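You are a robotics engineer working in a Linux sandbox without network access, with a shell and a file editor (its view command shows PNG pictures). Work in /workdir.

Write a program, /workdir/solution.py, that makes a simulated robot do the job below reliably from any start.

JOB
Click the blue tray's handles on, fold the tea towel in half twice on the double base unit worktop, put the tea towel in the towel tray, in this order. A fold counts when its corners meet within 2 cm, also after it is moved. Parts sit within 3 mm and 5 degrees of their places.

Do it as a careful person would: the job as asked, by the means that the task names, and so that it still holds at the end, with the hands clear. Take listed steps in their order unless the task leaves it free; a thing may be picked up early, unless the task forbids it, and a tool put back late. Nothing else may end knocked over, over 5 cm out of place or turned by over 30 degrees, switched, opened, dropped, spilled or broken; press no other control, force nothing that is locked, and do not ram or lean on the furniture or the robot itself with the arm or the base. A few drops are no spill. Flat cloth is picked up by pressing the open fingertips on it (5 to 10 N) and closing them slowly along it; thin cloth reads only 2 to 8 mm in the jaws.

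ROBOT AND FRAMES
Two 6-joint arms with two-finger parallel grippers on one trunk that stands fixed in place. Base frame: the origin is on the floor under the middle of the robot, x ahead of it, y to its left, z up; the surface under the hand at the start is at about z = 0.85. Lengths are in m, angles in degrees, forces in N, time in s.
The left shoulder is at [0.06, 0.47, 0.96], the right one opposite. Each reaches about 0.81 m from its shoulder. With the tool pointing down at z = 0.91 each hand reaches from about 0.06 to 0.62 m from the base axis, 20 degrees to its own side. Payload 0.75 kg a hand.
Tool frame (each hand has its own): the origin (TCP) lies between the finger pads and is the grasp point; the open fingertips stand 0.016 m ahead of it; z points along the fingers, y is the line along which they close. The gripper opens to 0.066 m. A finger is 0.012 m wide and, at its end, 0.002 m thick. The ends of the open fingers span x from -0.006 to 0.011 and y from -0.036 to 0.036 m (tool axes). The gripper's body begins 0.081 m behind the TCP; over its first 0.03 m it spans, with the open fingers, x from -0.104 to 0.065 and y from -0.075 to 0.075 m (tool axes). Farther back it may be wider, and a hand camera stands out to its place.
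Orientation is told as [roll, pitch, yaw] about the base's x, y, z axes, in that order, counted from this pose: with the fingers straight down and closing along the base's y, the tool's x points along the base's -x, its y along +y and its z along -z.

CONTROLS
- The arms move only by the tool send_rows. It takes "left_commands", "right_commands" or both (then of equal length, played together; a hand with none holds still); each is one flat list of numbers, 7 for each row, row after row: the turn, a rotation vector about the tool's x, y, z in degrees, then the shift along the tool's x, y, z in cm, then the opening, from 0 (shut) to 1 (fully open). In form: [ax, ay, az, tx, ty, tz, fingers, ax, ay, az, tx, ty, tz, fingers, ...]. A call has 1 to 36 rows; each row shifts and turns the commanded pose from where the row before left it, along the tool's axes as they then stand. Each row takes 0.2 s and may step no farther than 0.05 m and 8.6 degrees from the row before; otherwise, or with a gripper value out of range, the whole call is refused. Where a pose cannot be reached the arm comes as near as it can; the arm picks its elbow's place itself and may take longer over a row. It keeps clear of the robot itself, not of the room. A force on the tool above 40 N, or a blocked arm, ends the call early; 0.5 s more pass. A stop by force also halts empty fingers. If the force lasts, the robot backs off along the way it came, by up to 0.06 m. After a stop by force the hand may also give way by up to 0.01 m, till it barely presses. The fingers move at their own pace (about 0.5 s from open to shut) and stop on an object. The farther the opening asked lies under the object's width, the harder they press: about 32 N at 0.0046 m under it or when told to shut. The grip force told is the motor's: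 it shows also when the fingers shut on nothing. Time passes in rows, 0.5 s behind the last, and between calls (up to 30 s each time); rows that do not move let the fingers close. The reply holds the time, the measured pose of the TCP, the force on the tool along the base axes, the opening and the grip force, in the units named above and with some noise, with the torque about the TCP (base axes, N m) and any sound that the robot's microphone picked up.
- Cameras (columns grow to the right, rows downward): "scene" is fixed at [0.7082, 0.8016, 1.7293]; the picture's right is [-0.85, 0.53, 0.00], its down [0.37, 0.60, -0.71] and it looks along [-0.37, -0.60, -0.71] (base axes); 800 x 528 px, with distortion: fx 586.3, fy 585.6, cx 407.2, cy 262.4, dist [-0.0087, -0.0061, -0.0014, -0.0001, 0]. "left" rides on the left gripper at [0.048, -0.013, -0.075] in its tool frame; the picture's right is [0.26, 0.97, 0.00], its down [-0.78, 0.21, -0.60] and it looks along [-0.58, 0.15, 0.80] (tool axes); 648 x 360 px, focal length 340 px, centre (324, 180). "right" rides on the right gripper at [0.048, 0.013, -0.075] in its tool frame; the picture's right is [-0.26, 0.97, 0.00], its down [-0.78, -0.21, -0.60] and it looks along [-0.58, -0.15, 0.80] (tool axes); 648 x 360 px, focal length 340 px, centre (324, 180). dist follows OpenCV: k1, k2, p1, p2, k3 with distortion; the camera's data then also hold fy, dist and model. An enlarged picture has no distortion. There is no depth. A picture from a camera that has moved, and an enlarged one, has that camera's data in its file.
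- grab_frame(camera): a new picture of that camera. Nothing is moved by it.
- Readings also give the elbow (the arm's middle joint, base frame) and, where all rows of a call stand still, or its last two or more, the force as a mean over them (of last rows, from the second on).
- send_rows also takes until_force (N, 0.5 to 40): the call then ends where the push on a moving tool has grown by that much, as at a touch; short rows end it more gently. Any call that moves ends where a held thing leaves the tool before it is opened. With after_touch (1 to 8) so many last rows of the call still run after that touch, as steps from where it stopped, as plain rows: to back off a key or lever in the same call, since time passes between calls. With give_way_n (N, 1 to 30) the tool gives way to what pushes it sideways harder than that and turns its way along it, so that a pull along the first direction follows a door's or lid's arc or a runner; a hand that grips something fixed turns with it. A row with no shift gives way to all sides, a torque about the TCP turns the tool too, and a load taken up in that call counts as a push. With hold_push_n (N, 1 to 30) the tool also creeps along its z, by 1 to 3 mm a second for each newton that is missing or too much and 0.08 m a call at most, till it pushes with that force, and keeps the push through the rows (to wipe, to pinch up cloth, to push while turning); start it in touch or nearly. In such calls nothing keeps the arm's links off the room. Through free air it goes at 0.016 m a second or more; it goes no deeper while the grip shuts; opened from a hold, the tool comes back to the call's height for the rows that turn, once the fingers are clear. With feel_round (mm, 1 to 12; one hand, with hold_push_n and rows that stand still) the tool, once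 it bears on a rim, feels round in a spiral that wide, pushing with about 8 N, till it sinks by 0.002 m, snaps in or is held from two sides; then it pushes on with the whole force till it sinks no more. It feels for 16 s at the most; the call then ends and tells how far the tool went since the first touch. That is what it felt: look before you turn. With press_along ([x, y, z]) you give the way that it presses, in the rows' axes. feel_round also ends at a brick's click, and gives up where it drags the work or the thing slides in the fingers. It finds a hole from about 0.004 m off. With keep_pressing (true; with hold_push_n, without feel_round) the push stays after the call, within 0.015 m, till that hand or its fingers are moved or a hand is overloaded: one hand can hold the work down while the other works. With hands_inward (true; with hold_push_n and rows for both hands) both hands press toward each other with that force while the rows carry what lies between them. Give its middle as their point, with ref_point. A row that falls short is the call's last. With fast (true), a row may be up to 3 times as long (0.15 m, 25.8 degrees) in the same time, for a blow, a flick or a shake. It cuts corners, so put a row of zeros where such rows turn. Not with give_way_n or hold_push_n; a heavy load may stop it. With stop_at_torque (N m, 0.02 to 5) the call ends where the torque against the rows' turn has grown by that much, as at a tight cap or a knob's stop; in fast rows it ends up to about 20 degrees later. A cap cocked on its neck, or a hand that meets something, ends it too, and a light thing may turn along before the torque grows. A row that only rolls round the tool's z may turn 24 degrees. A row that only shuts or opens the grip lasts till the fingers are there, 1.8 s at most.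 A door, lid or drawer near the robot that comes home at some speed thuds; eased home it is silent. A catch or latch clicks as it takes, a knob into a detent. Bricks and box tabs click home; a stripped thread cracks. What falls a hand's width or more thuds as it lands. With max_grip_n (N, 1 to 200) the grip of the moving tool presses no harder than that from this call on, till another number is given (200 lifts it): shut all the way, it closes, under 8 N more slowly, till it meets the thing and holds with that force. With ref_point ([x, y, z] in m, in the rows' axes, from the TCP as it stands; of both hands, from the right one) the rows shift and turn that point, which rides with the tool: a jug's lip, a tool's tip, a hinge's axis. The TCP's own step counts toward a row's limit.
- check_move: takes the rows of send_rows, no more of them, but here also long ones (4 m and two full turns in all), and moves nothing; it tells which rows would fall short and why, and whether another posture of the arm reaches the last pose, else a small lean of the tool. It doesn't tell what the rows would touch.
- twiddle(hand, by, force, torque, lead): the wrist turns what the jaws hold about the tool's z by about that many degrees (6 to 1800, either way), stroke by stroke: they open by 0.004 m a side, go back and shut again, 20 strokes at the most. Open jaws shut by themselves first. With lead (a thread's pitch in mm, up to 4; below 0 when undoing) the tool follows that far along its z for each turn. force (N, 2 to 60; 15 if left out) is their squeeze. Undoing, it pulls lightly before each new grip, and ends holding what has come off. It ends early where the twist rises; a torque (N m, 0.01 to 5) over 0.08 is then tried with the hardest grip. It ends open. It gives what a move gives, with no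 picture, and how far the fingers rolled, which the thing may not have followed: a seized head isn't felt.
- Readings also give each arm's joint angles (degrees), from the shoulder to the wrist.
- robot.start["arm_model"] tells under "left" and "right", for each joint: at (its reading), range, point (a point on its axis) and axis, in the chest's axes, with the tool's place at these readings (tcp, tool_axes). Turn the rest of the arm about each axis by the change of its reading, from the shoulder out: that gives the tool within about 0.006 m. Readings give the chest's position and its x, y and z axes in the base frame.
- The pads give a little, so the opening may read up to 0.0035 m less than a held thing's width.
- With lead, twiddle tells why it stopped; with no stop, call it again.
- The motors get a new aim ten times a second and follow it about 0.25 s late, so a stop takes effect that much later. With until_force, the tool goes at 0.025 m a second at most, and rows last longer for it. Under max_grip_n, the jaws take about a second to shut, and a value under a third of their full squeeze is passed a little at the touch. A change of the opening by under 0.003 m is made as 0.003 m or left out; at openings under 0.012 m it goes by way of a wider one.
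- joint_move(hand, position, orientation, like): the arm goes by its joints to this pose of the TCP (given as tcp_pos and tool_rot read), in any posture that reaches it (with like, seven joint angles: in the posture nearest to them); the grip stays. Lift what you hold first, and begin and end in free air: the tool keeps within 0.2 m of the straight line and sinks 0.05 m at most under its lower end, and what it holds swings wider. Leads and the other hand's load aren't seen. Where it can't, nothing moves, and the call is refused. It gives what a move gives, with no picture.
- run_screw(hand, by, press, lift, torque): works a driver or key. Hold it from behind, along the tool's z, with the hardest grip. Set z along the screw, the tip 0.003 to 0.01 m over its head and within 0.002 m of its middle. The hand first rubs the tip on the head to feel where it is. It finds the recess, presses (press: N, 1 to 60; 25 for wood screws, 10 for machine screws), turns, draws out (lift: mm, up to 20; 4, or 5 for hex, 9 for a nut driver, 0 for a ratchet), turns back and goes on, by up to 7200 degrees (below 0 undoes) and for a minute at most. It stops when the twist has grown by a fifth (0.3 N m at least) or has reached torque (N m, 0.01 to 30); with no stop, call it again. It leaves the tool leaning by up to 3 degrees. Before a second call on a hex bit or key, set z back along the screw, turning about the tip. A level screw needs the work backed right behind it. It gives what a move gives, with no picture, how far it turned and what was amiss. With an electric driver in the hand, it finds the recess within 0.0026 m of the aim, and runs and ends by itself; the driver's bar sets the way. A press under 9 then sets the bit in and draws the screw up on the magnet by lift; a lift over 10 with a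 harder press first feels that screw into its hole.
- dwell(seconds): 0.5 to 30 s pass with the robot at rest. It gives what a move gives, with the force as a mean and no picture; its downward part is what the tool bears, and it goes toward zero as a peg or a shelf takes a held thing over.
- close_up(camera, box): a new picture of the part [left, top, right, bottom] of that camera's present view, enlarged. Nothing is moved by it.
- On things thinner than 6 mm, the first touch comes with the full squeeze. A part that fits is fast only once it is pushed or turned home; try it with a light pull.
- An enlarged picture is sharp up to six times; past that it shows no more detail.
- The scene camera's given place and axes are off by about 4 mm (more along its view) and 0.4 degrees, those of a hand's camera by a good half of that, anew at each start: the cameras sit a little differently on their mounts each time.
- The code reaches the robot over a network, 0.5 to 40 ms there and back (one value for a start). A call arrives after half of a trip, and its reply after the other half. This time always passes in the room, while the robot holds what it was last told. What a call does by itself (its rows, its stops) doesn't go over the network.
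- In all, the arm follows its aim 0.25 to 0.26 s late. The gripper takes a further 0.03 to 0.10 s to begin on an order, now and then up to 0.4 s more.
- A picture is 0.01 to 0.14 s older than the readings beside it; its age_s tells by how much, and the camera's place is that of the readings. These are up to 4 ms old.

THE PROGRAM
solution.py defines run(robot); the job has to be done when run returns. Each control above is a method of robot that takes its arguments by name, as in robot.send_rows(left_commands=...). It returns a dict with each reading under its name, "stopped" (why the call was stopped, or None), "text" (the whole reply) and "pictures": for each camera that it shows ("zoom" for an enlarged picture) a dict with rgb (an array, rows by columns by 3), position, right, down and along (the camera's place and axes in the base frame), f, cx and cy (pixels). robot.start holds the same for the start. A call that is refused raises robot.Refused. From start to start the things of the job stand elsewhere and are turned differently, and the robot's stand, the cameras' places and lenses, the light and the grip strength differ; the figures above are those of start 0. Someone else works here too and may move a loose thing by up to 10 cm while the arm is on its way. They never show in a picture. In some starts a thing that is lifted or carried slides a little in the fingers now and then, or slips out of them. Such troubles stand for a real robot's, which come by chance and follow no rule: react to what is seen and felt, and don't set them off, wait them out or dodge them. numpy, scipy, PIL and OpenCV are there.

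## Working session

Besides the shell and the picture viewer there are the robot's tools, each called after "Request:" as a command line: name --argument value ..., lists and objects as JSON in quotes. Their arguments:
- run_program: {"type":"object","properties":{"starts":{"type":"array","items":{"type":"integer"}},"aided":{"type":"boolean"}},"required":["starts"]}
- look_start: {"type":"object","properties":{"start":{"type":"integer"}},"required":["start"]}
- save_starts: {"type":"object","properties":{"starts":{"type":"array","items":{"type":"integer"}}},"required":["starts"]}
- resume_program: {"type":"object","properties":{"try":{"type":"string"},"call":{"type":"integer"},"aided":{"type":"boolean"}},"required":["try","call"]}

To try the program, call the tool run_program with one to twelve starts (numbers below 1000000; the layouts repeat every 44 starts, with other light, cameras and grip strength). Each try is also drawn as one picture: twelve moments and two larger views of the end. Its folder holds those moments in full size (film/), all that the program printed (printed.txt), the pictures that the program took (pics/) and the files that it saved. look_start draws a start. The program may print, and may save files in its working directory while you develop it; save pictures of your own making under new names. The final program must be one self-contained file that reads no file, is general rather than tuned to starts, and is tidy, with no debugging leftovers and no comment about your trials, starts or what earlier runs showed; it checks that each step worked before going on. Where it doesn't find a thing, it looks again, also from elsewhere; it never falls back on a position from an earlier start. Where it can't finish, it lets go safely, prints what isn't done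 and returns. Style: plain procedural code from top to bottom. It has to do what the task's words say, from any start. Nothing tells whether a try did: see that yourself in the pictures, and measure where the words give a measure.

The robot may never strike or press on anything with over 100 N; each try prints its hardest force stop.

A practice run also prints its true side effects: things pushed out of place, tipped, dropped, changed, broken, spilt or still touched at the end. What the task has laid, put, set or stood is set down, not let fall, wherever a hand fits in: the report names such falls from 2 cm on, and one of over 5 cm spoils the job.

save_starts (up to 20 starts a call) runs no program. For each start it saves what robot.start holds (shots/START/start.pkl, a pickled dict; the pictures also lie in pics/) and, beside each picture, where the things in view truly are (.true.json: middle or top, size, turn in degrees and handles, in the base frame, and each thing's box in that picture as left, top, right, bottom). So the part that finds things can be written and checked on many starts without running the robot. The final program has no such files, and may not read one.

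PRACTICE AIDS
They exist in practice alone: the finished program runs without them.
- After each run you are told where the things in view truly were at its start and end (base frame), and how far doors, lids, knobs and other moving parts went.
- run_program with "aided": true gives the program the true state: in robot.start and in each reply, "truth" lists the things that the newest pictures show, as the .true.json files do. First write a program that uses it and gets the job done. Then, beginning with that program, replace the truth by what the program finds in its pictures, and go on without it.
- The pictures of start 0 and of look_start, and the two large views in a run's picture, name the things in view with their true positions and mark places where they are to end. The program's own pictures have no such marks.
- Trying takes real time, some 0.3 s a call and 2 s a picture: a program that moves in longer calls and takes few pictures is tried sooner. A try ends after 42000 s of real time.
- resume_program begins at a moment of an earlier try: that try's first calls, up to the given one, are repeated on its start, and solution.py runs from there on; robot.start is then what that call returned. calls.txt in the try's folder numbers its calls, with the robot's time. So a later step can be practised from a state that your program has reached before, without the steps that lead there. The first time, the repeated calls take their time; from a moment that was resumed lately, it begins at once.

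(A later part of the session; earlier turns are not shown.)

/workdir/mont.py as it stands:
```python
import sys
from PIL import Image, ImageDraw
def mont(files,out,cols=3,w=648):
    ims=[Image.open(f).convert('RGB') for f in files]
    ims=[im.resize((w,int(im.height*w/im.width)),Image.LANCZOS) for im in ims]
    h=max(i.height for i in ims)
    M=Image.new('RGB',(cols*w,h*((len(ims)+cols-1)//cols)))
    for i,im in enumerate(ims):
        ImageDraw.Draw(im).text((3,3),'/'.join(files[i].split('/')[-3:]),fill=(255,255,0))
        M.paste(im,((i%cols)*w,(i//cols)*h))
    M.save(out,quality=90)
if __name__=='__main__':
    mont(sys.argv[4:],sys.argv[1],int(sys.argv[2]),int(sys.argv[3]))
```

Request:
run_program --starts '[3002,3006,3008,2038,2040,2082,2084,2078]' --aided true

```text
start 3002: the program ran to its end; ended at 284 s after 188 calls; force stops 0; side effects: none; picture: runs/044_start3002/film.png
truly, at the start (base frame, m): towel tray middle [0.419, -0.266, 0.876], turned -91.0 degrees; tray handle middle [0.41, -0.211, 0.877], turned -95.0 degrees; tray handle middle [0.409, -0.301, 0.877], turned -87.0 degrees; tea towel middle [0.472, 0.096, 0.851], its own corners [[0.312, 0.291, 0.855], [0.314, -0.072, 0.854], [0.614, -0.087, 0.852], [0.612, 0.277, 0.851]], 100% lying open; double base unit worktop top [0.598, 0.235, 0.85], turned -90.0 degrees; cloth tray top [0.419, -0.266, 0.854], turned -91.0 degrees; kettle switch middle [0.6, -0.319, 0.888], turned to 0.0 degrees (shut 0.0, open 14.0); mug middle [0.59, -0.49, 0.897], turned -120.0 degrees; kettle lid middle [0.709, -0.303, 1.065], turned to -0.0 degrees (shut 0.0, open 82.0); electric kettle middle [0.699, -0.33, 0.964], turned -110.0 degrees; kettle base middle [0.71, -0.3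, 0.861], turned -110.0 degrees; tumbler middle [0.62, -0.65, 0.896], turned -90.0 degrees
truly, at the end (base frame, m): towel tray middle [0.42, -0.265, 0.876], turned -91.0 degrees; tray handle middle [0.421, -0.137, 0.913], turned -91.0 degrees; tray handle middle [0.418, -0.393, 0.913], turned -91.0 degrees; tea towel middle [0.419, -0.286, 0.859], its own corners [[0.496, -0.193, 0.855], [0.489, -0.202, 0.859], [0.494, -0.194, 0.862], [0.488, -0.208, 0.855]], 28% lying open; double base unit worktop top [0.598, 0.235, 0.85], turned -90.0 degrees; cloth tray top [0.42, -0.265, 0.854], turned -91.0 degrees; steel mixing bowl middle [0.43, 0.44, 0.912], turned -90.0 degrees
truly, parts that move: kettle switch turns from 0 (shut) to 14 (open) degrees: 0 at the start, 0 to 0 on the way, 0 at the end; kettle lid turns from 0 (shut) to 82 (open) degrees: -0 at the start, -0 to -0 on the way, -0 at the end; food waste caddy lid turns from 0 (shut) to 108 (open) degrees: -0 at the start, -0 to -0 on the way, -0 at the end; food waste caddy handle turns from -94 (shut) to 94 (open) degrees: -94 at the start, -94 to -94 on the way, -94 at the end; left double base unit door turns from 0 (shut) to 108 (open) degrees: 0 at the start, 0 to 0 on the way, 0 at the end; right double base unit door turns from 0 (shut) to 108 (open) degrees: 0 at the start, 0 to 0 on the way, 0 at the end; top drawer slides from 0 (shut) to 565 (open) mm: 0 at the start, 0 to 0 on the way, 0 at the end; second drawer slides from 0 (shut) to 565 (open) mm: 0 at the start, 0 to 0 on the way, 0 at the end

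start 3006: the program ran to its end; ended at 270 s after 181 calls; force stops 0; side effects: none; picture: runs/044_start3006/film.png
truly, at the start (base frame, m): towel tray middle [0.42, -0.204, 0.876], turned 93.0 degrees; tray handle middle [0.432, -0.259, 0.877], turned 89.0 degrees; tray handle middle [0.428, -0.169, 0.877], turned 97.0 degrees; tea towel middle [0.45, 0.138, 0.851], its own corners [[0.278, 0.323, 0.855], [0.303, -0.04, 0.854], [0.603, -0.036, 0.852], [0.579, 0.327, 0.851]], 100% lying open; double base unit worktop top [0.598, 0.285, 0.85], turned -90.0 degrees; cloth tray top [0.42, -0.204, 0.854], turned 93.0 degrees; kettle switch middle [0.6, -0.269, 0.888], turned to 0.0 degrees (shut 0.0, open 14.0); kettle lid middle [0.709, -0.254, 1.065], turned to -0.0 degrees (shut 0.0, open 82.0); mug middle [0.59, -0.44, 0.897], turned -120.0 degrees; electric kettle middle [0.699, -0.28, 0.964], turned -110.0 degrees
truly, at the end (base frame, m): towel tray middle [0.418, -0.205, 0.876], turned 93.0 degrees; tray handle middle [0.424, -0.333, 0.913], turned 93.0 degrees; tray handle middle [0.412, -0.078, 0.913], turned 92.0 degrees; tea towel middle [0.413, -0.2, 0.861], its own corners [[0.493, -0.105, 0.855], [0.482, -0.122, 0.86], [0.49, -0.114, 0.864], [0.491, -0.118, 0.855]], 27% lying open; double base unit worktop top [0.598, 0.285, 0.85], turned -90.0 degrees; cloth tray top [0.418, -0.205, 0.854], turned 93.0 degrees; steel mixing bowl middle [0.43, 0.49, 0.912], turned -90.0 degrees
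truly, parts that move: kettle switch turns from 0 (shut) to 14 (open) degrees: 0 at the start, 0 to 0 on the way, 0 at the end; kettle lid turns from 0 (shut) to 82 (open) degrees: -0 at the start, -0 to -0 on the way, -0 at the end; right double base unit door turns from 0 (shut) to 108 (open) degrees: 0 at the start, 0 to 0 on the way, 0 at the end; food waste caddy lid turns from 0 (shut) to 108 (open) degrees: -0 at the start, -0 to -0 on the way, -0 at the end; food waste caddy handle turns from -94 (shut) to 94 (open) degrees: -94 at the start, -94 to -94 on the way, -94 at the end; left double base unit door turns from 0 (shut) to 108 (open) degrees: 0 at the start, 0 to 0 on the way, 0 at the end; top drawer slides from 0 (shut) to 565 (open) mm: 0 at the start, 0 to 0 on the way, 0 at the end; second drawer slides from 0 (shut) to 565 (open) mm: 0 at the start, 0 to 0 on the way, 0 at the end

start 3008: the program ran to its end; ended at 282 s after 186 calls; force stops 0; side effects: none; picture: runs/044_start3008/film.png
truly, at the start (base frame, m): towel tray middle [0.389, -0.317, 0.876], turned 98.0 degrees; tray handle middle [0.407, -0.37, 0.877], turned 94.0 degrees; tray handle middle [0.394, -0.28, 0.877], turned 102.0 degrees; tea towel middle [0.431, 0.144, 0.851], its own corners [[0.268, 0.337, 0.855], [0.275, -0.026, 0.854], [0.576, -0.037, 0.852], [0.569, 0.327, 0.851]], 100% lying open; double base unit worktop top [0.598, 0.285, 0.85], turned -90.0 degrees; cloth tray top [0.389, -0.317, 0.854], turned 98.0 degrees; kettle switch middle [0.6, -0.269, 0.888], turned to 0.0 degrees (shut 0.0, open 14.0); mug middle [0.59, -0.44, 0.897], turned -120.0 degrees; kettle lid middle [0.709, -0.254, 1.065], turned to -0.0 degrees (shut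 0.0, open 82.0); electric kettle middle [0.699, -0.28, 0.964], turned -110.0 degrees; kettle base middle [0.71, -0.25, 0.861], turned -110.0 degrees
truly, at the end (base frame, m): towel tray middle [0.389, -0.316, 0.876], turned 98.0 degrees; tray handle middle [0.406, -0.442, 0.913], turned 98.0 degrees; tray handle middle [0.371, -0.189, 0.913], turned 98.0 degrees; tea towel middle [0.391, -0.313, 0.859], its own corners [[0.458, -0.209, 0.855], [0.45, -0.227, 0.86], [0.458, -0.217, 0.864], [0.457, -0.224, 0.855]], 28% lying open; double base unit worktop top [0.598, 0.285, 0.85], turned -90.0 degrees; cloth tray top [0.389, -0.316, 0.854], turned 98.0 degrees; steel mixing bowl middle [0.43, 0.49, 0.912], turned -90.0 degrees
truly, parts that move: kettle switch turns from 0 (shut) to 14 (open) degrees: 0 at the start, 0 to 0 on the way, 0 at the end; kettle lid turns from 0 (shut) to 82 (open) degrees: -0 at the start, -0 to -0 on the way, -0 at the end; right double base unit door turns from 0 (shut) to 108 (open) degrees: 0 at the start, 0 to 0 on the way, 0 at the end; food waste caddy lid turns from 0 (shut) to 108 (open) degrees: -0 at the start, -0 to -0 on the way, -0 at the end; food waste caddy handle turns from -94 (shut) to 94 (open) degrees: -94 at the start, -94 to -94 on the way, -94 at the end; left double base unit door turns from 0 (shut) to 108 (open) degrees: 0 at the start, 0 to 0 on the way, 0 at the end; top drawer slides from 0 (shut) to 565 (open) mm: 0 at the start, 0 to 0 on the way, 0 at the end; second drawer slides from 0 (shut) to 565 (open) mm: 0 at the start, 0 to 0 on the way, 0 at the end

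start 2038: the program ran to its end; ended at 283 s after 185 calls; force stops 0; side effects: none; picture: runs/044_start2038/film.png
truly, at the start (base frame, m): towel tray middle [0.42, -0.204, 0.876], turned 93.0 degrees; tray handle middle [0.432, -0.259, 0.877], turned 89.0 degrees; tray handle middle [0.428, -0.169, 0.877], turned 97.0 degrees; tea towel middle [0.45, 0.138, 0.851], its own corners [[0.278, 0.323, 0.855], [0.303, -0.04, 0.854], [0.603, -0.036, 0.852], [0.579, 0.327, 0.851]], 100% lying open; double base unit worktop top [0.598, 0.285, 0.85], turned -90.0 degrees; cloth tray top [0.42, -0.204, 0.854], turned 93.0 degrees; kettle switch middle [0.6, -0.269, 0.888], turned to 0.0 degrees (shut 0.0, open 14.0); mug middle [0.59, -0.44, 0.897], turned -120.0 degrees; kettle lid middle [0.709, -0.253, 1.065], turned to -0.0 degrees (shut 0.0, open 82.0); electric kettle middle [0.699, -0.28, 0.964], turned -110.0 degrees; kettle base middle [0.71, -0.25, 0.861], turned -110.0 degrees
truly, at the end (base frame, m): towel tray middle [0.422, -0.201, 0.876], turned 92.0 degrees; tray handle middle [0.426, -0.329, 0.913], turned 92.0 degrees; tray handle middle [0.418, -0.073, 0.913], turned 92.0 degrees; tea towel middle [0.422, -0.195, 0.86], its own corners [[0.491, -0.1, 0.855], [0.494, -0.108, 0.86], [0.5, -0.101, 0.863], [0.481, -0.113, 0.855]], 28% lying open; double base unit worktop top [0.598, 0.285, 0.85], turned -90.0 degrees; cloth tray top [0.422, -0.201, 0.854], turned 92.0 degrees; steel mixing bowl middle [0.43, 0.49, 0.912], turned -90.0 degrees
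truly, parts that move: kettle switch turns from 0 (shut) to 14 (open) degrees: 0 at the start, 0 to 0 on the way, 0 at the end; kettle lid turns from 0 (shut) to 82 (open) degrees: -0 at the start, -0 to -0 on the way, -0 at the end; right double base unit door turns from 0 (shut) to 108 (open) degrees: 0 at the start, 0 to 0 on the way, 0 at the end; food waste caddy lid turns from 0 (shut) to 108 (open) degrees: -0 at the start, -0 to -0 on the way, -0 at the end; food waste caddy handle turns from -94 (shut) to 94 (open) degrees: -94 at the start, -94 to -94 on the way, -94 at the end; left double base unit door turns from 0 (shut) to 108 (open) degrees: 0 at the start, 0 to 0 on the way, 0 at the end; top drawer slides from 0 (shut) to 565 (open) mm: 0 at the start, 0 to 0 on the way, 0 at the end; second drawer slides from 0 (shut) to 565 (open) mm: 0 at the start, 0 to 0 on the way, 0 at the end

start 2040: the program ran to its end; ended at 272 s after 179 calls; force stops 0; side effects: none; picture: runs/044_start2040/film.png
truly, at the start (base frame, m): towel tray middle [0.389, -0.317, 0.876], turned 98.0 degrees; tray handle middle [0.407, -0.37, 0.877], turned 94.0 degrees; tray handle middle [0.394, -0.28, 0.877], turned 102.0 degrees; tea towel middle [0.431, 0.144, 0.851], its own corners [[0.268, 0.337, 0.855], [0.275, -0.026, 0.854], [0.576, -0.037, 0.852], [0.569, 0.327, 0.851]], 100% lying open; double base unit worktop top [0.598, 0.285, 0.85], turned -90.0 degrees; cloth tray top [0.389, -0.317, 0.854], turned 98.0 degrees; mug middle [0.59, -0.44, 0.897], turned -120.0 degrees; kettle switch middle [0.6, -0.269, 0.888], turned to 0.0 degrees (shut 0.0, open 14.0); kettle lid middle [0.709, -0.254, 1.065], turned to -0.0 degrees (shut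 0.0, open 82.0); electric kettle middle [0.699, -0.28, 0.964], turned -110.0 degrees; tumbler middle [0.62, -0.6, 0.896], turned -90.0 degrees; top drawer middle [0.528, -0.375, 0.726], slid to 0.0 (shut 0.0, open 0.565); kettle base middle [0.71, -0.25, 0.861], turned -110.0 degrees
truly, at the end (base frame, m): towel tray middle [0.39, -0.316, 0.876], turned 98.0 degrees; tray handle middle [0.408, -0.442, 0.913], turned 97.0 degrees; tray handle middle [0.372, -0.189, 0.913], turned 98.0 degrees; tea towel middle [0.392, -0.318, 0.86], its own corners [[0.458, -0.214, 0.855], [0.449, -0.229, 0.86], [0.455, -0.219, 0.864], [0.457, -0.226, 0.855]], 27% lying open; double base unit worktop top [0.598, 0.285, 0.85], turned -90.0 degrees; cloth tray top [0.39, -0.316, 0.854], turned 98.0 degrees; steel mixing bowl middle [0.43, 0.49, 0.912], turned -90.0 degrees
truly, parts that move: kettle switch turns from 0 (shut) to 14 (open) degrees: 0 at the start, 0 to 0 on the way, 0 at the end; kettle lid turns from 0 (shut) to 82 (open) degrees: -0 at the start, -0 to -0 on the way, -0 at the end; top drawer slides from 0 (shut) to 565 (open) mm: 0 at the start, 0 to 0 on the way, 0 at the end; right double base unit door turns from 0 (shut) to 108 (open) degrees: 0 at the start, 0 to 0 on the way, 0 at the end; food waste caddy lid turns from 0 (shut) to 108 (open) degrees: -0 at the start, -0 to -0 on the way, -0 at the end; food waste caddy handle turns from -94 (shut) to 94 (open) degrees: -94 at the start, -94 to -94 on the way, -94 at the end; second drawer slides from 0 (shut) to 565 (open) mm: 0 at the start, 0 to 0 on the way, 0 at the end; third drawer slides from 0 (shut) to 565 (open) mm: 0 at the start, 0 to 0 on the way, 0 at the end

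start 2082: the program ran to its end; ended at 292 s after 188 calls; force stops 0; side effects: none; picture: runs/044_start2082/film.png
truly, at the start (base frame, m): towel tray middle [0.42, -0.204, 0.876], turned 93.0 degrees; tray handle middle [0.432, -0.259, 0.877], turned 89.0 degrees; tray handle middle [0.428, -0.169, 0.877], turned 97.0 degrees; tea towel middle [0.45, 0.138, 0.851], its own corners [[0.278, 0.323, 0.855], [0.303, -0.04, 0.854], [0.603, -0.036, 0.852], [0.579, 0.327, 0.851]], 100% lying open; double base unit worktop top [0.598, 0.285, 0.85], turned -90.0 degrees; cloth tray top [0.42, -0.204, 0.854], turned 93.0 degrees; kettle switch middle [0.6, -0.269, 0.888], turned to 0.0 degrees (shut 0.0, open 14.0); kettle lid middle [0.709, -0.254, 1.065], turned to -0.0 degrees (shut 0.0, open 82.0); mug middle [0.59, -0.44, 0.897], turned -120.0 degrees; electric kettle middle [0.699, -0.28, 0.964], turned -110.0 degrees; kettle base middle [0.71, -0.25, 0.861], turned -110.0 degrees
truly, at the end (base frame, m): towel tray middle [0.419, -0.203, 0.876], turned 92.0 degrees; tray handle middle [0.424, -0.331, 0.913], turned 92.0 degrees; tray handle middle [0.414, -0.076, 0.913], turned 92.0 degrees; tea towel middle [0.418, -0.204, 0.859], its own corners [[0.492, -0.107, 0.855], [0.482, -0.118, 0.861], [0.488, -0.111, 0.865], [0.491, -0.121, 0.855]], 29% lying open; double base unit worktop top [0.598, 0.285, 0.85], turned -90.0 degrees; cloth tray top [0.419, -0.203, 0.854], turned 92.0 degrees; steel mixing bowl middle [0.43, 0.49, 0.912], turned -90.0 degrees
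truly, parts that move: kettle switch turns from 0 (shut) to 14 (open) degrees: 0 at the start, 0 to 0 on the way, 0 at the end; kettle lid turns from 0 (shut) to 82 (open) degrees: -0 at the start, -0 to -0 on the way, -0 at the end; right double base unit door turns from 0 (shut) to 108 (open) degrees: 0 at the start, 0 to 0 on the way, 0 at the end; food waste caddy lid turns from 0 (shut) to 108 (open) degrees: -0 at the start, -0 to -0 on the way, -0 at the end; food waste caddy handle turns from -94 (shut) to 94 (open) degrees: -94 at the start, -94 to -94 on the way, -94 at the end; left double base unit door turns from 0 (shut) to 108 (open) degrees: 0 at the start, 0 to 0 on the way, 0 at the end; top drawer slides from 0 (shut) to 565 (open) mm: 0 at the start, 0 to 0 on the way, 0 at the end; second drawer slides from 0 (shut) to 565 (open) mm: 0 at the start, 0 to 0 on the way, 0 at the end

start 2084: the program ran to its end; ended at 294 s after 190 calls; force stops 0; side effects: none; picture: runs/044_start2084/film.png
truly, at the start (base frame, m): towel tray middle [0.389, -0.316, 0.876], turned 98.0 degrees; tray handle middle [0.407, -0.37, 0.877], turned 94.0 degrees; tray handle middle [0.394, -0.28, 0.877], turned 102.0 degrees; tea towel middle [0.431, 0.144, 0.851], its own corners [[0.268, 0.337, 0.855], [0.275, -0.026, 0.854], [0.576, -0.036, 0.852], [0.569, 0.327, 0.851]], 100% lying open; double base unit worktop top [0.598, 0.285, 0.85], turned -90.0 degrees; cloth tray top [0.389, -0.316, 0.854], turned 98.0 degrees; kettle switch middle [0.6, -0.269, 0.888], turned to 0.0 degrees (shut 0.0, open 14.0); kettle lid middle [0.709, -0.253, 1.065], turned to -0.0 degrees (shut 0.0, open 82.0); mug middle [0.59, -0.44, 0.897], turned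 -120.0 degrees
truly, at the end (base frame, m): towel tray middle [0.388, -0.316, 0.876], turned 98.0 degrees; tray handle middle [0.406, -0.443, 0.913], turned 98.0 degrees; tray handle middle [0.371, -0.189, 0.913], turned 98.0 degrees; tea towel middle [0.384, -0.322, 0.861], its own corners [[0.446, -0.216, 0.855], [0.436, -0.227, 0.86], [0.448, -0.222, 0.863], [0.443, -0.23, 0.855]], 27% lying open; double base unit worktop top [0.598, 0.285, 0.85], turned -90.0 degrees; cloth tray top [0.388, -0.316, 0.854], turned 98.0 degrees; steel mixing bowl middle [0.43, 0.49, 0.912], turned -90.0 degrees
truly, parts that move: kettle switch turns from 0 (shut) to 14 (open) degrees: 0 at the start, 0 to 0 on the way, 0 at the end; kettle lid turns from 0 (shut) to 82 (open) degrees: -0 at the start, -0 to -0 on the way, -0 at the end; right double base unit door turns from 0 (shut) to 108 (open) degrees: 0 at the start, 0 to 0 on the way, 0 at the end; food waste caddy lid turns from 0 (shut) to 108 (open) degrees: -0 at the start, -0 to -0 on the way, -0 at the end; food waste caddy handle turns from -94 (shut) to 94 (open) degrees: -94 at the start, -94 to -94 on the way, -94 at the end; left double base unit door turns from 0 (shut) to 108 (open) degrees: 0 at the start, 0 to 0 on the way, 0 at the end; top drawer slides from 0 (shut) to 565 (open) mm: 0 at the start, 0 to 0 on the way, 0 at the end; second drawer slides from 0 (shut) to 565 (open) mm: 0 at the start, 0 to 0 on the way, 0 at the end

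start 2078: the program ran to its end; ended at 296 s after 197 calls; force stops 0; side effects: none; picture: runs/044_start2078/film.png
truly, at the start (base frame, m): towel tray middle [0.419, -0.266, 0.876], turned -91.0 degrees; tray handle middle [0.41, -0.211, 0.877], turned -95.0 degrees; tray handle middle [0.409, -0.301, 0.877], turned -87.0 degrees; tea towel middle [0.472, 0.096, 0.851], its own corners [[0.312, 0.291, 0.855], [0.314, -0.072, 0.854], [0.614, -0.087, 0.852], [0.613, 0.277, 0.851]], 100% lying open; double base unit worktop top [0.598, 0.235, 0.85], turned -90.0 degrees; cloth tray top [0.419, -0.266, 0.854], turned -91.0 degrees; kettle switch middle [0.6, -0.319, 0.888], turned to 0.0 degrees (shut 0.0, open 14.0); kettle lid middle [0.709, -0.304, 1.065], turned to -0.0 degrees (shut 0.0, open 82.0); mug middle [0.59, -0.49, 0.897], turned -120.0 degrees; electric kettle middle [0.699, -0.33, 0.964], turned -110.0 degrees
truly, at the end (base frame, m): towel tray middle [0.421, -0.265, 0.876], turned -91.0 degrees; tray handle middle [0.423, -0.138, 0.913], turned -91.0 degrees; tray handle middle [0.419, -0.393, 0.913], turned -91.0 degrees; tea towel middle [0.42, -0.258, 0.859], its own corners [[0.504, -0.171, 0.855], [0.499, -0.185, 0.86], [0.508, -0.176, 0.863], [0.501, -0.186, 0.855]], 28% lying open; cloth tray top [0.421, -0.265, 0.854], turned -91.0 degrees; steel mixing bowl middle [0.43, 0.44, 0.912], turned -90.0 degrees
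truly, parts that move: kettle switch turns from 0 (shut) to 14 (open) degrees: 0 at the start, 0 to 0 on the way, 0 at the end; kettle lid turns from 0 (shut) to 82 (open) degrees: -0 at the start, -0 to -0 on the way, -0 at the end; food waste caddy lid turns from 0 (shut) to 108 (open) degrees: -0 at the start, -0 to -0 on the way, -0 at the end; right double base unit door turns from 0 (shut) to 108 (open) degrees: 0 at the start, 0 to 0 on the way, 0 at the end; food waste caddy handle turns from -94 (shut) to 94 (open) degrees: -94 at the start, -94 to -94 on the way, -94 at the end; left double base unit door turns from 0 (shut) to 108 (open) degrees: 0 at the start, 0 to 0 on the way, 0 at the end; top drawer slides from 0 (shut) to 565 (open) mm: 0 at the start, 0 to 0 on the way, 0 at the end; second drawer slides from 0 (shut) to 565 (open) mm: 0 at the start, 0 to 0 on the way, 0 at the end
```

```bash
cd /workdir; python dec.py 044; python st3.py 044; python st1.py 044; for s in 3006 3008; do grep -E "RES1|RES2|HELD3|HANG|LAID|END|BROUGHT|TURNED|HOVER|STRIP|TAB2" runs/044_start$s/log.txt | cut -c1-260; echo; done
```

```text
                  mx    my    ex    ey   m1x   m1y   m2x   m2y    hx    hy   tex   tey   dnx   dny fallx fally   plx   ply   trx   trz  lagx  lagy   yaw  free
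044_start2038    3.0 -12.0   0.0  -2.0   2.0   1.0   4.0  -1.0   0.0   0.0  15.5   1.6  -3.0 -11.0  21.0  -4.0   0.0 -16.0   3.5 -15.5   8.0  10.0  -8.7 357.0
044_start2040    0.0   3.0  -0.5  -2.5   0.0   1.0   2.0  -2.0  -3.0   1.0  20.9   4.5  -1.0  -6.0  25.0  -5.0   0.0 -15.0   1.5 -16.0   7.0   2.0  -7.0 353.0
044_start2078    0.0  -3.0   1.5  -1.5   2.0   1.0   6.0   1.0   1.0   2.0  19.2  -1.3  -2.5  -8.5  23.5  -9.5   0.0 -16.0   3.0 -16.0   8.0   3.0 -11.2 356.0
044_start2082    2.0   2.0   2.5  -2.0   2.0   1.0  -3.0  -1.0  -1.0   0.0   7.9   4.5  -3.5  -9.5  14.5  -0.5   0.0 -14.0   0.5 -13.0   8.0   9.0  -7.6 360.0
044_start2084    0.0  -1.0   2.0  -2.5   2.0   1.0   3.0  -3.0   0.0  -1.0  15.2  -1.3  -3.5 -12.0  20.5  -6.0   0.0 -16.0   2.0 -16.5   6.0   1.0 -11.2 355.0
044_start3002    0.0  -5.0   1.0  -5.5   3.0   2.0   4.0  -2.0   1.0   1.0  16.4  -1.3  -2.0  -6.5  20.0 -10.5   0.0 -15.0  -1.0 -12.5   5.0   1.0 -12.4 358.0
044_start3006   -3.0   1.0   0.0  -2.5   2.0   1.0   2.0  -2.0  -1.0   1.0  15.8   5.5  -1.5  -7.5  19.5  -5.5   0.0 -18.0   0.5 -14.5   5.0   1.0  -8.7 356.0
044_start3008   -3.0   4.0   2.0  -0.5   1.0   0.0   3.0  -1.0  -2.0   1.0  15.9   1.6  -3.5  -8.0  21.5  -7.0   0.0 -16.0  -1.0 -15.0   5.0   3.0 -10.1 354.0
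mean            -0.1  -1.4   1.1  -2.4   1.8   1.0   2.6  -1.4  -0.6   0.6  15.9   1.7  -2.6  -8.6  20.7  -6.0   0.0 -15.8   1.1 -14.9   6.5   3.8  -9.6 356.1
sd               2.0   4.9   1.0   1.3   0.8   0.5   2.4   1.1   1.3   0.9   3.5   2.7   0.9   2.0   2.9   2.9   0.0   1.1   1.6   1.4   1.3   3.4   1.8   2.1
corr along      0.73 -0.99 -0.25 -0.30  0.51  0.47  0.39  0.17  0.64 -0.20 -0.01 -0.41 -0.13 -0.43  0.00 -0.07   nan  0.06  0.58 -0.00  0.44  0.51 -0.21  0.40
along 1.15 4.976414371814308
           f: along 0 1 2 | shift along 0 1 2 | shift across 0 1 2 | over | tabs held | tabs hang | sink | w | f e
044 2038   rt 0  14  12  22 |   2  -1  -0 |  -2  -2  -2 |  21  23  33  10 |  23  25  36   3 |  21  22  34   2 |  -1   1  -1 | 0.0030 | 25.0 23.9
044 2040   rt 0  12  -2   9 |  -2  -5  -5 |   1   1   1 |  33  21  34  21 |  32  22  37  18 |  31  20  34  17 |   1   1   0 | 0.0036 | 15.9 18.2
044 2078   rt 0  12   1  15 |   0  -2  -3 |   3   1   3 |  31  24  37  20 |  31  24  38  16 |  30  23  37  15 |  -1  -1  -2 | 0.0037 | 17.4 15.7
044 2082   rt 0  14   2  12 |  -3  -5  -6 |   2   4   4 |  29  23  34  19 |  23  17  29  10 |  21  15  28   8 |  -1   3   7 | 0.0036 | 20.6 16.0
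044 2084   rt 0  13   3  13 |   0  -4  -3 |   4   5   3 |  28  22  32  18 |  27  22  34  12 |  26  20  32  11 |   0   1   1 | 0.0035 | 17.7 15.7
044 3002   rt 0  14   6  16 |   3  -1  -1 |  -1   4   6 |  27  21  31  14 |  24  18  29   6 |  23  17  29   6 |  -2   2   2 | 0.0035 | 18.0 17.0
044 3006   rt 0  13  -2  10 |  -2  -7  -8 |   2   2   2 |  32  21  33  21 |  27  16  30  14 |  26  15  29  13 |  -1   4   8 | 0.0040 | 16.8 20.9
044 3008   rt 0  13  -4   8 |   0  -2  -1 |   4   1   1 |  34  21  33  22 |  34  21  35  19 |  33  19  33  17 |   1   0   0 | 0.0036 | 17.5 20.3
f mean [[13.299404183373097, 3.9669825784961525, 0.2500000000000002], [2.1480446271200107, 1.529614666362867, 5.875000000000006], [13.005826659286171, 0.2300428558294031, 11.62500000000001]] 
f sd [[0.8, 1.6, 0.4], [5.0, 2.9, 0.9], [4.1, 3.5, 2.1]]
                  mx    my  taut   trz   trl   fin   f-t    m1   m23  hand  tipz  tabx  tabz    mx    my  taut   trz   trl   fin   f-t    m1   m23  hand  tipz  tabx  tabz
044_start2038      7    10     9     6    18    13     4     0    -1     0     9    -1    11    -7    12    10    10    13    21    11     1     7     0     8    -1     6
044_start2040      5     9    12    11    18    15     3    -1     0    -1     8    -1    12    -7    14    11    14    16    19     8     1     1    -1     8     1    11
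044_start2078      4     9    14    11    19    15     1    -1    -1     0     9    -1    12    -9    13     9    10    14    17     8     1     6     0     8     1    10
044_start2082      5    11    10     4    16    15     5     0     0     0     9     0    10    -7    14    12    16    17    16     4     0     1    -1     6    -3    11
044_start2084      8     9     8     6    18    17     9    -1     0    -2    10     1     8   -11    10    12    20    20    19     7     0     6    -3     5    -2    16
044_start3002      6    12    12     9    17    17     5    -2     0     0     9     1    12    -5    13     8    14    17    16     8     1     3     0     7     0    12
044_start3006      4    12    13     9    19    14     1    -1    -1     0     8    -1    12    -9    12    10    12    15    21    11     0     8    -2     8     0     7
044_start3008      5     9    11     6    16    17     6    -1     0    -1    10     1     9    -8    13    11    14    15    16     5     0     3    -1     9    -2    10
mean             5.5  10.1  11.1   7.8  17.8  15.4   4.2  -0.9  -0.4  -0.5   9.0  -0.1  10.8  -7.9  12.6  10.4  13.8  16.0  18.1   7.8   0.5   4.4  -1.0   7.4  -0.8  10.4
sd               1.3   1.3   1.9   2.4   1.1   1.4   2.5   0.6   0.5   0.7   0.7   0.9   1.5   1.7   1.2   1.3   3.1   2.0   2.0   2.3   0.5   2.5   1.0   1.2   1.4   2.9
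corr            1.00 -0.19 -0.87 -0.47 -0.21  0.23  0.80  0.08  0.29 -0.53  0.53  0.46 -0.57  1.00  0.69 -0.47 -0.33 -0.30 -0.33 -0.02  0.52 -0.53  0.74  0.28  0.15 -0.29
L/R corr -0.13969968905677813
154.0 RES1 left miss [4, 12, 1] aimed [8, 10] tip-low [-11, -5, 8] tab [-1, 16, 12] hand [0, -1] low moved [-1, 0] [0, -1] [-1, 0]
154.0 RES1 right miss [-9, 12, 3] aimed [-7, 10] tip-low [-28, 22, 8] tab [0, -10, 7] hand [-2, 1] low moved [0, 0] [6, 1] [2, -1]
154.0 STRIP [[5, 10], [-10, 10]]
174.6 TURNED off [[1, -8, 0], [-2, -8, 0]] true over [11, 21] z [3, -10] pairs [11, -5, 1] [10, 8, 13]
191.8 TAB2 0.83 plain [0, -18, 0] far end lag [5, 1, 0] free length 356 true (tool) [[1, -1, -8], [0, 1, -21]] far vs truth [-1, -3] under [1, -2] drift [-1, -2, 0]
197.7 HOVER 0.77 [2, 1, 0]
209.9 RES2 max 17 [[8,-3,-5],[-5,5,2],[3,-4,7],[-5,2,-5]] miss [-3, 1, 10] tip-low [-21, 14, 13] tab [[0, -4, 4], [-3, -11, 15]] hand [-1, 1] low moved [2, 1] [2, -2] [0, 0] yaw -8.7
209.9 BROUGHT [322, -79] 135 max 17 [[8,-3,-5],[-5,5,2],[3,-4,7],[-5,2,-5]] vs truth [-1, -4, -5] over [-307, -294, -302, -294]
229.3 BROUGHT [-1, -2] 0 max 19 [[-5,-3,-9],[6,0,6],[-6,1,8],[6,1,-6]] vs truth [-1, 0, 3] over [32, 21, 33, 21]
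243.6 HELD3 max 16 [[-4,-3,3],[4,1,-5],[-2,0,8],[3,3,-7]] [[6, 2, -27], [3, -1, -16], [2, -3, -30], [2, 1, -14]]
247.5 HANG max 16 [[-4,-5,1],[3,4,-3],[-1,-6,6],[2,7,-3]] tabs [-26, -15, -29, -13] w 0.0040
261.1 LAID max 18 [[0,4,6],[-1,-1,-5],[-2,0,9],[4,-3,-8]] [-1, 8, 20]
269.6 END max 21 [[4,10,-3],[-7,-7,2],[1,1,6],[2,-3,-3]] [88, -77, 8] pale -0.75

150.9 RES1 left miss [5, 9, 1] aimed [8, 10] tip-low [-12, -3, 10] tab [1, 11, 9] hand [-1, 0] low moved [-1, -1] [0, 0] [0, 0]
150.9 RES1 right miss [-8, 13, 4] aimed [-7, 10] tip-low [-24, 23, 9] tab [-2, -8, 10] hand [-1, -1] low moved [0, 1] [3, -1] [0, 0]
150.9 STRIP [[5, 10], [-10, 10]]
171.4 TURNED off [[4, -9, 0], [-1, -10, 0]] true over [10, 20] z [3, -10] pairs [10, -5, 1] [10, 8, 13]
188.0 TURNED off [[1, -1, 0], [1, -1, 0]] true over [13, 22] z [3, -12] pairs [10, -6, 1] [9, 8, 15]
204.6 TAB2 0.82 plain [0, -16, 0] far end lag [5, 3, 0] free length 354 true (tool) [[-2, 0, -9], [0, 1, -21]] far vs truth [2, -1] under [2, 0] drift [-1, 1, 0]
210.5 HOVER 0.89 [0, 1, 0]
222.1 RES2 max 17 [[7,-5,-3],[-6,6,1],[2,-3,8],[-4,1,-4]] miss [-3, 4, 8] tip-low [-21, 18, 13] tab [[-2, -4, 6], [-5, -12, 16]] hand [-2, 1] low moved [1, 0] [3, 0] [0, -1] yaw -10.1
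222.1 BROUGHT [331, -80] 135 max 17 [[7,-5,-3],[-6,6,1],[2,-3,8],[-4,1,-4]] vs truth [0, -3, -5] over [-314, -301, -309, -302]
241.8 BROUGHT [1, -3] 1 max 20 [[-7,-2,-9],[7,-1,5],[-6,0,10],[6,2,-6]] vs truth [1, -2, 1] over [34, 21, 33, 22]
256.6 HELD3 max 17 [[-6,-3,4],[4,0,-5],[-2,0,8],[3,3,-8]] [[-1, 3, -34], [-3, -1, -21], [-4, -3, -35], [-5, 2, -19]]
260.5 HANG max 17 [[-5,-6,2],[3,4,-4],[0,-5,6],[2,8,-4]] tabs [-33, -19, -33, -17] w 0.0036
274.2 LAID max 20 [[1,5,6],[-3,-2,-6],[-1,2,9],[3,-5,-10]] [2, 11, 25]
282.1 END max 20 [[2,10,-3],[-6,-8,2],[2,2,6],[1,-5,-3]] [89, -76, 9] pale -0.79
numpy/lib/_function_base_impl.py:3065: RuntimeWarning: invalid value encountered in divide
  c /= stddev[:, None]
numpy/lib/_function_base_impl.py:3066: RuntimeWarning: invalid value encountered in divide
  c /= stddev[None, :]
```

```bash
cd /workdir; for s in 2038 2082 3002; do grep -E "RES1|RES2|HELD3|HANG|LAID|END|BROUGHT|TURNED|HOVER|STRIP|TAB2|PACKET|LOOK take2" runs/044_start$s/log.txt | cut -c1-260; echo; done; ls runs/044_start2038/ | grep -E "take2|far2|hover2|down|fold2|folded"
```

```text
150.8 RES1 left miss [7, 10, 0] aimed [8, 10] tip-low [-7, -7, 9] tab [-1, 17, 11] hand [0, -1] low moved [0, 0] [0, -1] [-1, 1]
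150.8 RES1 right miss [-7, 12, 4] aimed [-7, 10] tip-low [-26, 22, 8] tab [-1, -10, 6] hand [0, 1] low moved [1, 0] [5, 1] [2, -1]
150.8 STRIP [[9, 10], [-9, 10]]
170.0 TURNED off [[6, -8, 0], [1, -9, 0]] true over [8, 18] z [6, -7] pairs [10, -9, 0] [10, 6, 13]
187.6 TURNED off [[2, -1, 0], [2, -1, 0]] true over [12, 22] z [4, -9] pairs [11, -9, 0] [10, 5, 13]
194.0 LOOK take2 left 0.83 vs scene [3, 2, -1]
194.0 LOOK take2 right 0.9 vs scene [0, -1, -2]
204.2 TAB2 0.93 plain [0, -16, 0] far end lag [8, 10, 0] free length 357 true (tool) [[4, 0, -10], [3, 1, -21]] far vs truth [-1, -2] under [1, -2] drift [0, 0, -2]
210.4 HOVER 0.81 [6, -10, 0]
222.8 RES2 max 25 [[4,2,-4],[-2,-2,1],[4,-9,7],[-8,10,-4]] miss [3, -12, 8] tip-low [-12, 3, 12] tab [[-1, -8, 2], [-5, -14, 11]] hand [0, 0] low moved [2, 1] [1, -1] [3, 0] yaw -8.7
222.8 PACKET [11, -15, 0] -1.8
222.8 BROUGHT [351, -80] 135 max 25 [[4,2,-4],[-2,-2,1],[4,-9,7],[-8,10,-4]] vs truth [-1, -3, -4] over [-330, -324, -330, -318]
242.3 BROUGHT [1, -1] 1 max 25 [[1,-4,-9],[-1,3,3],[-11,3,6],[12,-2,-1]] vs truth [1, 3, 3] over [21, 23, 33, 10]
256.9 HELD3 max 34 [[-1,-5,0],[-2,3,3],[-6,2,14],[9,1,-16]] [[8, 1, -23], [0, 0, -25], [-1, -2, -36], [5, 1, -3]]
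260.5 HANG max 33 [[-1,-4,-4],[-2,0,4],[-4,-9,12],[6,13,-12]] tabs [-21, -22, -34, -2] w 0.0030
274.0 LAID max 34 [[0,3,0],[1,0,3],[0,0,15],[0,-2,-19]] [-2, 8, 20]
282.7 END max 24 [[-1,5,-3],[3,-3,2],[9,4,5],[-11,-8,-3]] [89, -73, 8] pale -0.92

153.7 RES1 left miss [5, 11, 1] aimed [8, 10] tip-low [-10, -4, 9] tab [0, 15, 10] hand [0, 0] low moved [0, 0] [0, 0] [0, 0]
153.7 RES1 right miss [-7, 14, 3] aimed [-7, 10] tip-low [-24, 26, 6] tab [-3, -10, 11] hand [-1, 1] low moved [0, 0] [2, 0] [-1, -1]
153.7 STRIP [[5, 11], [-10, 11]]
172.4 TURNED off [[4, -8, 0], [-1, -9, 0]] true over [7, 19] z [5, -7] pairs [12, -5, 0] [12, 6, 12]
190.0 TURNED off [[2, -1, 0], [1, -1, 0]] true over [9, 21] z [4, -7] pairs [12, -6, 0] [12, 7, 11]
196.6 LOOK take2 left 0.75 vs scene [2, -1, -1]
196.6 LOOK take2 right 0.89 vs scene [2, 0, -2]
206.4 TAB2 0.83 plain [0, -14, 0] far end lag [8, 9, 0] free length 360 true (tool) [[1, 0, -7], [0, 0, -19]] far vs truth [2, -3] under [3, -1] drift [2, 0, -2]
212.6 HOVER 0.0 [0, 0, 0]
230.3 RES2 max 21 [[6,-4,-6],[-3,4,1],[4,-3,10],[-8,2,-6]] miss [2, 2, 12] tip-low [-11, 13, 11] tab [[-2, -6, 1], [-5, -13, 10]] hand [-1, 0] low moved [2, 1] [-1, -2] [-2, 1] yaw -7.6
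230.3 PACKET [3, -6, 0] -1.9
230.3 BROUGHT [342, -69] 134 max 21 [[6,-4,-6],[-3,4,1],[4,-3,10],[-8,2,-6]] vs truth [1, -5, -9] over [-322, -313, -320, -308]
251.2 BROUGHT [-3, 0] -1 max 23 [[-3,-1,-11],[3,-2,6],[-8,-1,11],[7,3,-4]] vs truth [-2, -1, 1] over [29, 23, 34, 19]
266.1 HELD3 max 21 [[-3,-1,2],[2,-2,-2],[-3,-3,9],[4,5,-9]] [[-1, 1, -23], [1, -1, -17], [1, -3, -29], [-5, 1, -10]]
269.9 HANG max 21 [[-2,-2,1],[2,1,-3],[-1,-9,5],[2,10,-3]] tabs [-21, -15, -28, -8] w 0.0036
283.4 LAID max 23 [[2,1,3],[-3,1,-3],[-4,2,10],[5,-5,-10]] [-2, 6, 19]
291.9 END max 16 [[4,7,-4],[-6,-4,2],[0,3,6],[3,-7,-4]] [89, -71, 9] pale -0.76

150.6 RES1 left miss [6, 12, 0] aimed [8, 10] tip-low [-11, -3, 9] tab [1, 13, 12] hand [0, 0] low moved [-2, 0] [0, 0] [0, -1]
150.6 RES1 right miss [-5, 13, 1] aimed [-7, 10] tip-low [-22, 28, 7] tab [0, -12, 12] hand [0, 1] low moved [1, 0] [4, -1] [-1, 0]
150.6 STRIP [[6, 9], [-9, 9]]
170.7 TURNED off [[5, -16, 0], [-2, -17, 0]] true over [6, 17] z [1, -7] pairs [12, -7, 0] [11, 5, 8]
188.1 TURNED off [[2, 2, 0], [3, 2, 0]] true over [9, 20] z [1, -8] pairs [11, -7, 0] [11, 4, 9]
194.5 LOOK take2 left 0.93 vs scene [2, 1, 0]
194.5 LOOK take2 right 0.89 vs scene [0, 1, 1]
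204.6 TAB2 0.91 plain [0, -15, 0] far end lag [5, 1, 0] free length 358 true (tool) [[-1, 0, -7], [-1, 0, -18]] far vs truth [1, -6] under [1, -5] drift [0, 1, 1]
210.7 HOVER 0.48 [-2, -17, 0]
222.1 RES2 max 18 [[6,-1,-3],[-3,1,2],[3,-6,6],[-7,6,-3]] miss [0, -5, 7] tip-low [-18, 11, 14] tab [[-1, -4, 6], [-3, -9, 16]] hand [1, 1] low moved [3, 2] [4, -1] [0, -1] yaw -12.4
222.1 PACKET [10, -8, 0] -1.5
222.1 BROUGHT [342, -157] 133 max 18 [[6,-1,-3],[-3,1,2],[3,-6,6],[-7,6,-3]] vs truth [0, -5, -2] over [-323, -314, -320, -310]
243.6 BROUGHT [0, -2] 1 max 20 [[-4,-4,-7],[2,2,4],[-8,2,7],[9,1,-3]] vs truth [-2, -1, 1] over [27, 21, 31, 14]
258.1 HELD3 max 23 [[-3,-4,3],[1,2,-1],[-3,1,10],[6,3,-11]] [[7, 2, -24], [1, 1, -18], [1, -1, -29], [2, 2, -6]]
261.9 HANG max 23 [[-2,-6,-1],[0,2,0],[-2,-7,8],[3,10,-7]] tabs [-23, -17, -29, -6] w 0.0035
275.7 LAID max 25 [[1,3,3],[0,0,-1],[1,2,11],[0,-4,-13]] [2, 8, 19]
283.8 END max 17 [[4,6,-3],[-3,-3,1],[2,5,4],[-4,-9,-3]] [84, -70, 8] pale -0.83

f047_take2.jpg
f048_take2.jpg
f049_far2.jpg
f050_hover2.jpg
f053_folded.jpg
k040_down_z.png
k047_take2_l.png
k048_take2_r.png
k049_far2_z.png
k050_hover2_z.png
k051_down_z.png
k052_fold2_z.png
k053_folded_z.png
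k054_folded_z.png
k055_folded_z.png
o055_folded_34.jpg
o055_folded_35.jpg
o055_folded_36.jpg
o055_folded_37.jpg
o055_folded_38.jpg
o055_folded_39.jpg
o055_folded_40.jpg
```

```bash
cd /workdir; sed -n 1,60p src/c_fold.py; grep -n "FIRST =\|SECOND =\|THIRD =\|NEAREST" -A1 src/*.py | head -40
```

```text
# ---------------------------------------------------------------- calibration

# How the cloth is taken at the worktop's edge: each hand's tilt, the roll, the lower fingertip's way (ahead of and above the edge),
# and that fingertip's place and the roll at which the jaws shut. The folded towel is gripped bent up as far as it will be when it
# is laid down, since its layers shift on one another with the bend.
FIRST = {'left': -15, 'right': 10}, 42, [(-0.037, 0.012), (-0.035, -0.018), (-0.026, -0.028), (-0.01, -0.028), (-0.005, -0.007)], (-0.002, 0.01, 42)
SECOND = {'left': 34, 'right': 33}, 38, [(-0.033, 0.012), (-0.031, -0.018), (-0.02, -0.024), (-0.009, -0.024), (-0.004, -0.008)], (-0.002, 0.01, 38)
THIRD = {'right': 7}, 44, [(-0.046, 0.012), (-0.044, -0.018), (-0.028, -0.031), (-0.011, -0.031), (-0.007, -0.006), (-0.002, 0.01)], (0., 0.012, 32)
NEAREST = 0.212


def side_on(hand, tilt, roll, yaw=0):
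    """Tool axes with the jaws along the heading yaw, the fingers tilted inward and rolled forward."""
    return turn(UP, yaw) @ turn(Y, -roll) @ lean(-90 * SIDE[hand], tilt)


def calibrate(robot, towel):
    """Learn the arms' flaws from how the hand cameras see the flat towel. Tells whether they saw enough."""
    def over(x, y, z, tilts, roll):
        return {hand: (*reaching(hand, flat(towel[0]) + [x, y * SIDE[hand], z], side_on(hand, tilts[hand], roll)), 1.) for hand in HANDS}

    first, second = FIRST[0], {hand: 25 for hand in HANDS}
    start = {hand: (*reaching(hand, flat(towel[0]) + [-0.12, 0.13 * SIDE[hand], 0.14], lean(-40 * SIDE[hand], 0)), 1.) for hand in HANDS}
    tour = [[start], [over(-0.13, 0.145, 0.09, first, 0)], [over(-0.17, 0.145, 0.13, first, 45), over(-0.17, 0.145, 0.065, first, 45)],
            [over(-0.17, 0.1, 0.065, second, 45)], [over(-0.14, 0.11, 0.16, second, 45), over(0, 0.145, 0.14, first, 0)],
            [over(0.07, 0.145, 0.06, first, 0)], [over(0.07, 0.085, 0.05, second, 0)]]
    looks, good = {hand: [] for hand in HANDS}, []
    flaws.update({hand: np.zeros(len(DOUBT)) for hand in HANDS})
    for legs in tour:
        move(robot, *legs)
        for hand in HANDS:
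            looks[hand].append((hand_view(robot, hand)[0], reading(hand), forward(hand, joints(hand))[1]))
    weight = 1 / np.r_[[0.0015] * 3, np.radians([0.6] * 3)]
    for hand in HANDS:
        mount[hand] = finger_mount(hand, [picture for picture, _, _ in looks[hand]])
        for spread in ([0.012, 0.012, 0.007, 0.05, 0.05, 0.05], [0.004, 0.004, 0.003, 0.02, 0.02, 0.02]):
            A, b = [np.diag(1 / DOUBT)], [np.zeros(len(DOUBT))]
            for picture, read, J in looks[hand]:
                guess = twisted(read, effects(read, J) @ flaws[hand])
                camera, share = match_stripes(picture, within(guess, mount[hand]), towel, guess[0], everywhere, np.array(spread))
                seen = twist(read, within(camera, inverse(mount[hand])))
                if share > 0.65:
                    A.append(effects(read, J) * weight[:, None])
                    b.append(seen * weight)
                    if spread[0] > 0.01:
                        flaws[hand] = np.linalg.lstsq(np.vstack(A), np.concatenate(b), rcond=None)[0]
            flaws[hand] = np.linalg.lstsq(np.vstack(A), np.concatenate(b), rcond=None)[0]
        wanted[hand] = pose(hand)
        good.append(len(A) - 1)
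    log('cal', good)  #DEV
    return min(good) >= 4


def feel_edge(robot, y):
    """The x of the worktop's near edge, found by touching it with the right fingertips, or None."""
    def leg(x, z):
        return {'right': (*at_tip([x, y, TOP + z], side_on('right', 10, 38)), 0.)}

src/c_fold.py:8:FIRST = {'left': -15, 'right': 10}, 42, [(-0.037, 0.012), (-0.035, -0.018), (-0.026, -0.028), (-0.01, -0.028), (-0.005, -0.007)], (-0.002, 0.01, 42)
src/c_fold.py:9:SECOND = {'left': 34, 'right': 33}, 38, [(-0.033, 0.012), (-0.031, -0.018), (-0.02, -0.024), (-0.009, -0.024), (-0.004, -0.008)], (-0.002, 0.01, 38)
src/c_fold.py:10:THIRD = {'right': 7}, 44, [(-0.046, 0.012), (-0.044, -0.018), (-0.028, -0.031), (-0.011, -0.031), (-0.007, -0.006), (-0.002, 0.01)], (0., 0.012, 32)
src/c_fold.py:11:NEAREST = 0.212
src/c_fold.py-12-
--
src/c_fold.py:61:    move(robot, leg(NEAREST, 0.12), leg(NEAREST, 0.02))
src/c_fold.py:62:    move(robot, leg(NEAREST, -0.01), leg(NEAREST + 0.008, -0.01), step=0.015)
src/c_fold.py-63-    edge = None
src/c_fold.py:64:    for x in np.arange(NEAREST + 0.02, 0.4, 0.012):
src/c_fold.py-65-        move(robot, leg(x, -0.01), touching=True)
--
src/d_cloth.py:262:    back = (NEAREST - tip('right')[0]) * X
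src/d_cloth.py-263-    move(robot, shifted(HANDS, back + 0.005 * UP), step=0.015)
```

```bash
cd /workdir; grep -h HOVER runs/04[0-4]_*/log.txt | tail -20; python mont.py v/m.png 4 470 runs/044_start*/f0*_hover2.jpg
```

```text
199.7 HOVER 0.87 [-1, 1, 0]
198.2 HOVER 1.0 [2, 0, 0]
201.8 HOVER 0.86 [2, 1, 0]
197.9 HOVER 0.96 [0, 0, 0]
196.2 HOVER 0.26 [3, -1, 0]
209.2 HOVER 0.97 [0, 0, 0]
196.0 HOVER 0.0 [4, 2, 0]
240.4 HOVER 0.94 [1, 1, 0]
231.7 HOVER 1.0 [2, 0, 0]
220.6 HOVER 0.84 [2, 0, 0]
215.4 HOVER 0.91 [0, 0, 0]
203.7 HOVER 0.93 [2, 1, 0]
210.4 HOVER 0.81 [6, -10, 0]
194.4 HOVER 0.0 [0, 0, 0]
209.1 HOVER 0.78 [3, -3, 0]
212.6 HOVER 0.0 [0, 0, 0]
206.6 HOVER 1.0 [2, 1, 0]
210.7 HOVER 0.48 [-2, -17, 0]
197.7 HOVER 0.77 [2, 1, 0]
210.5 HOVER 0.89 [0, 1, 0]
```

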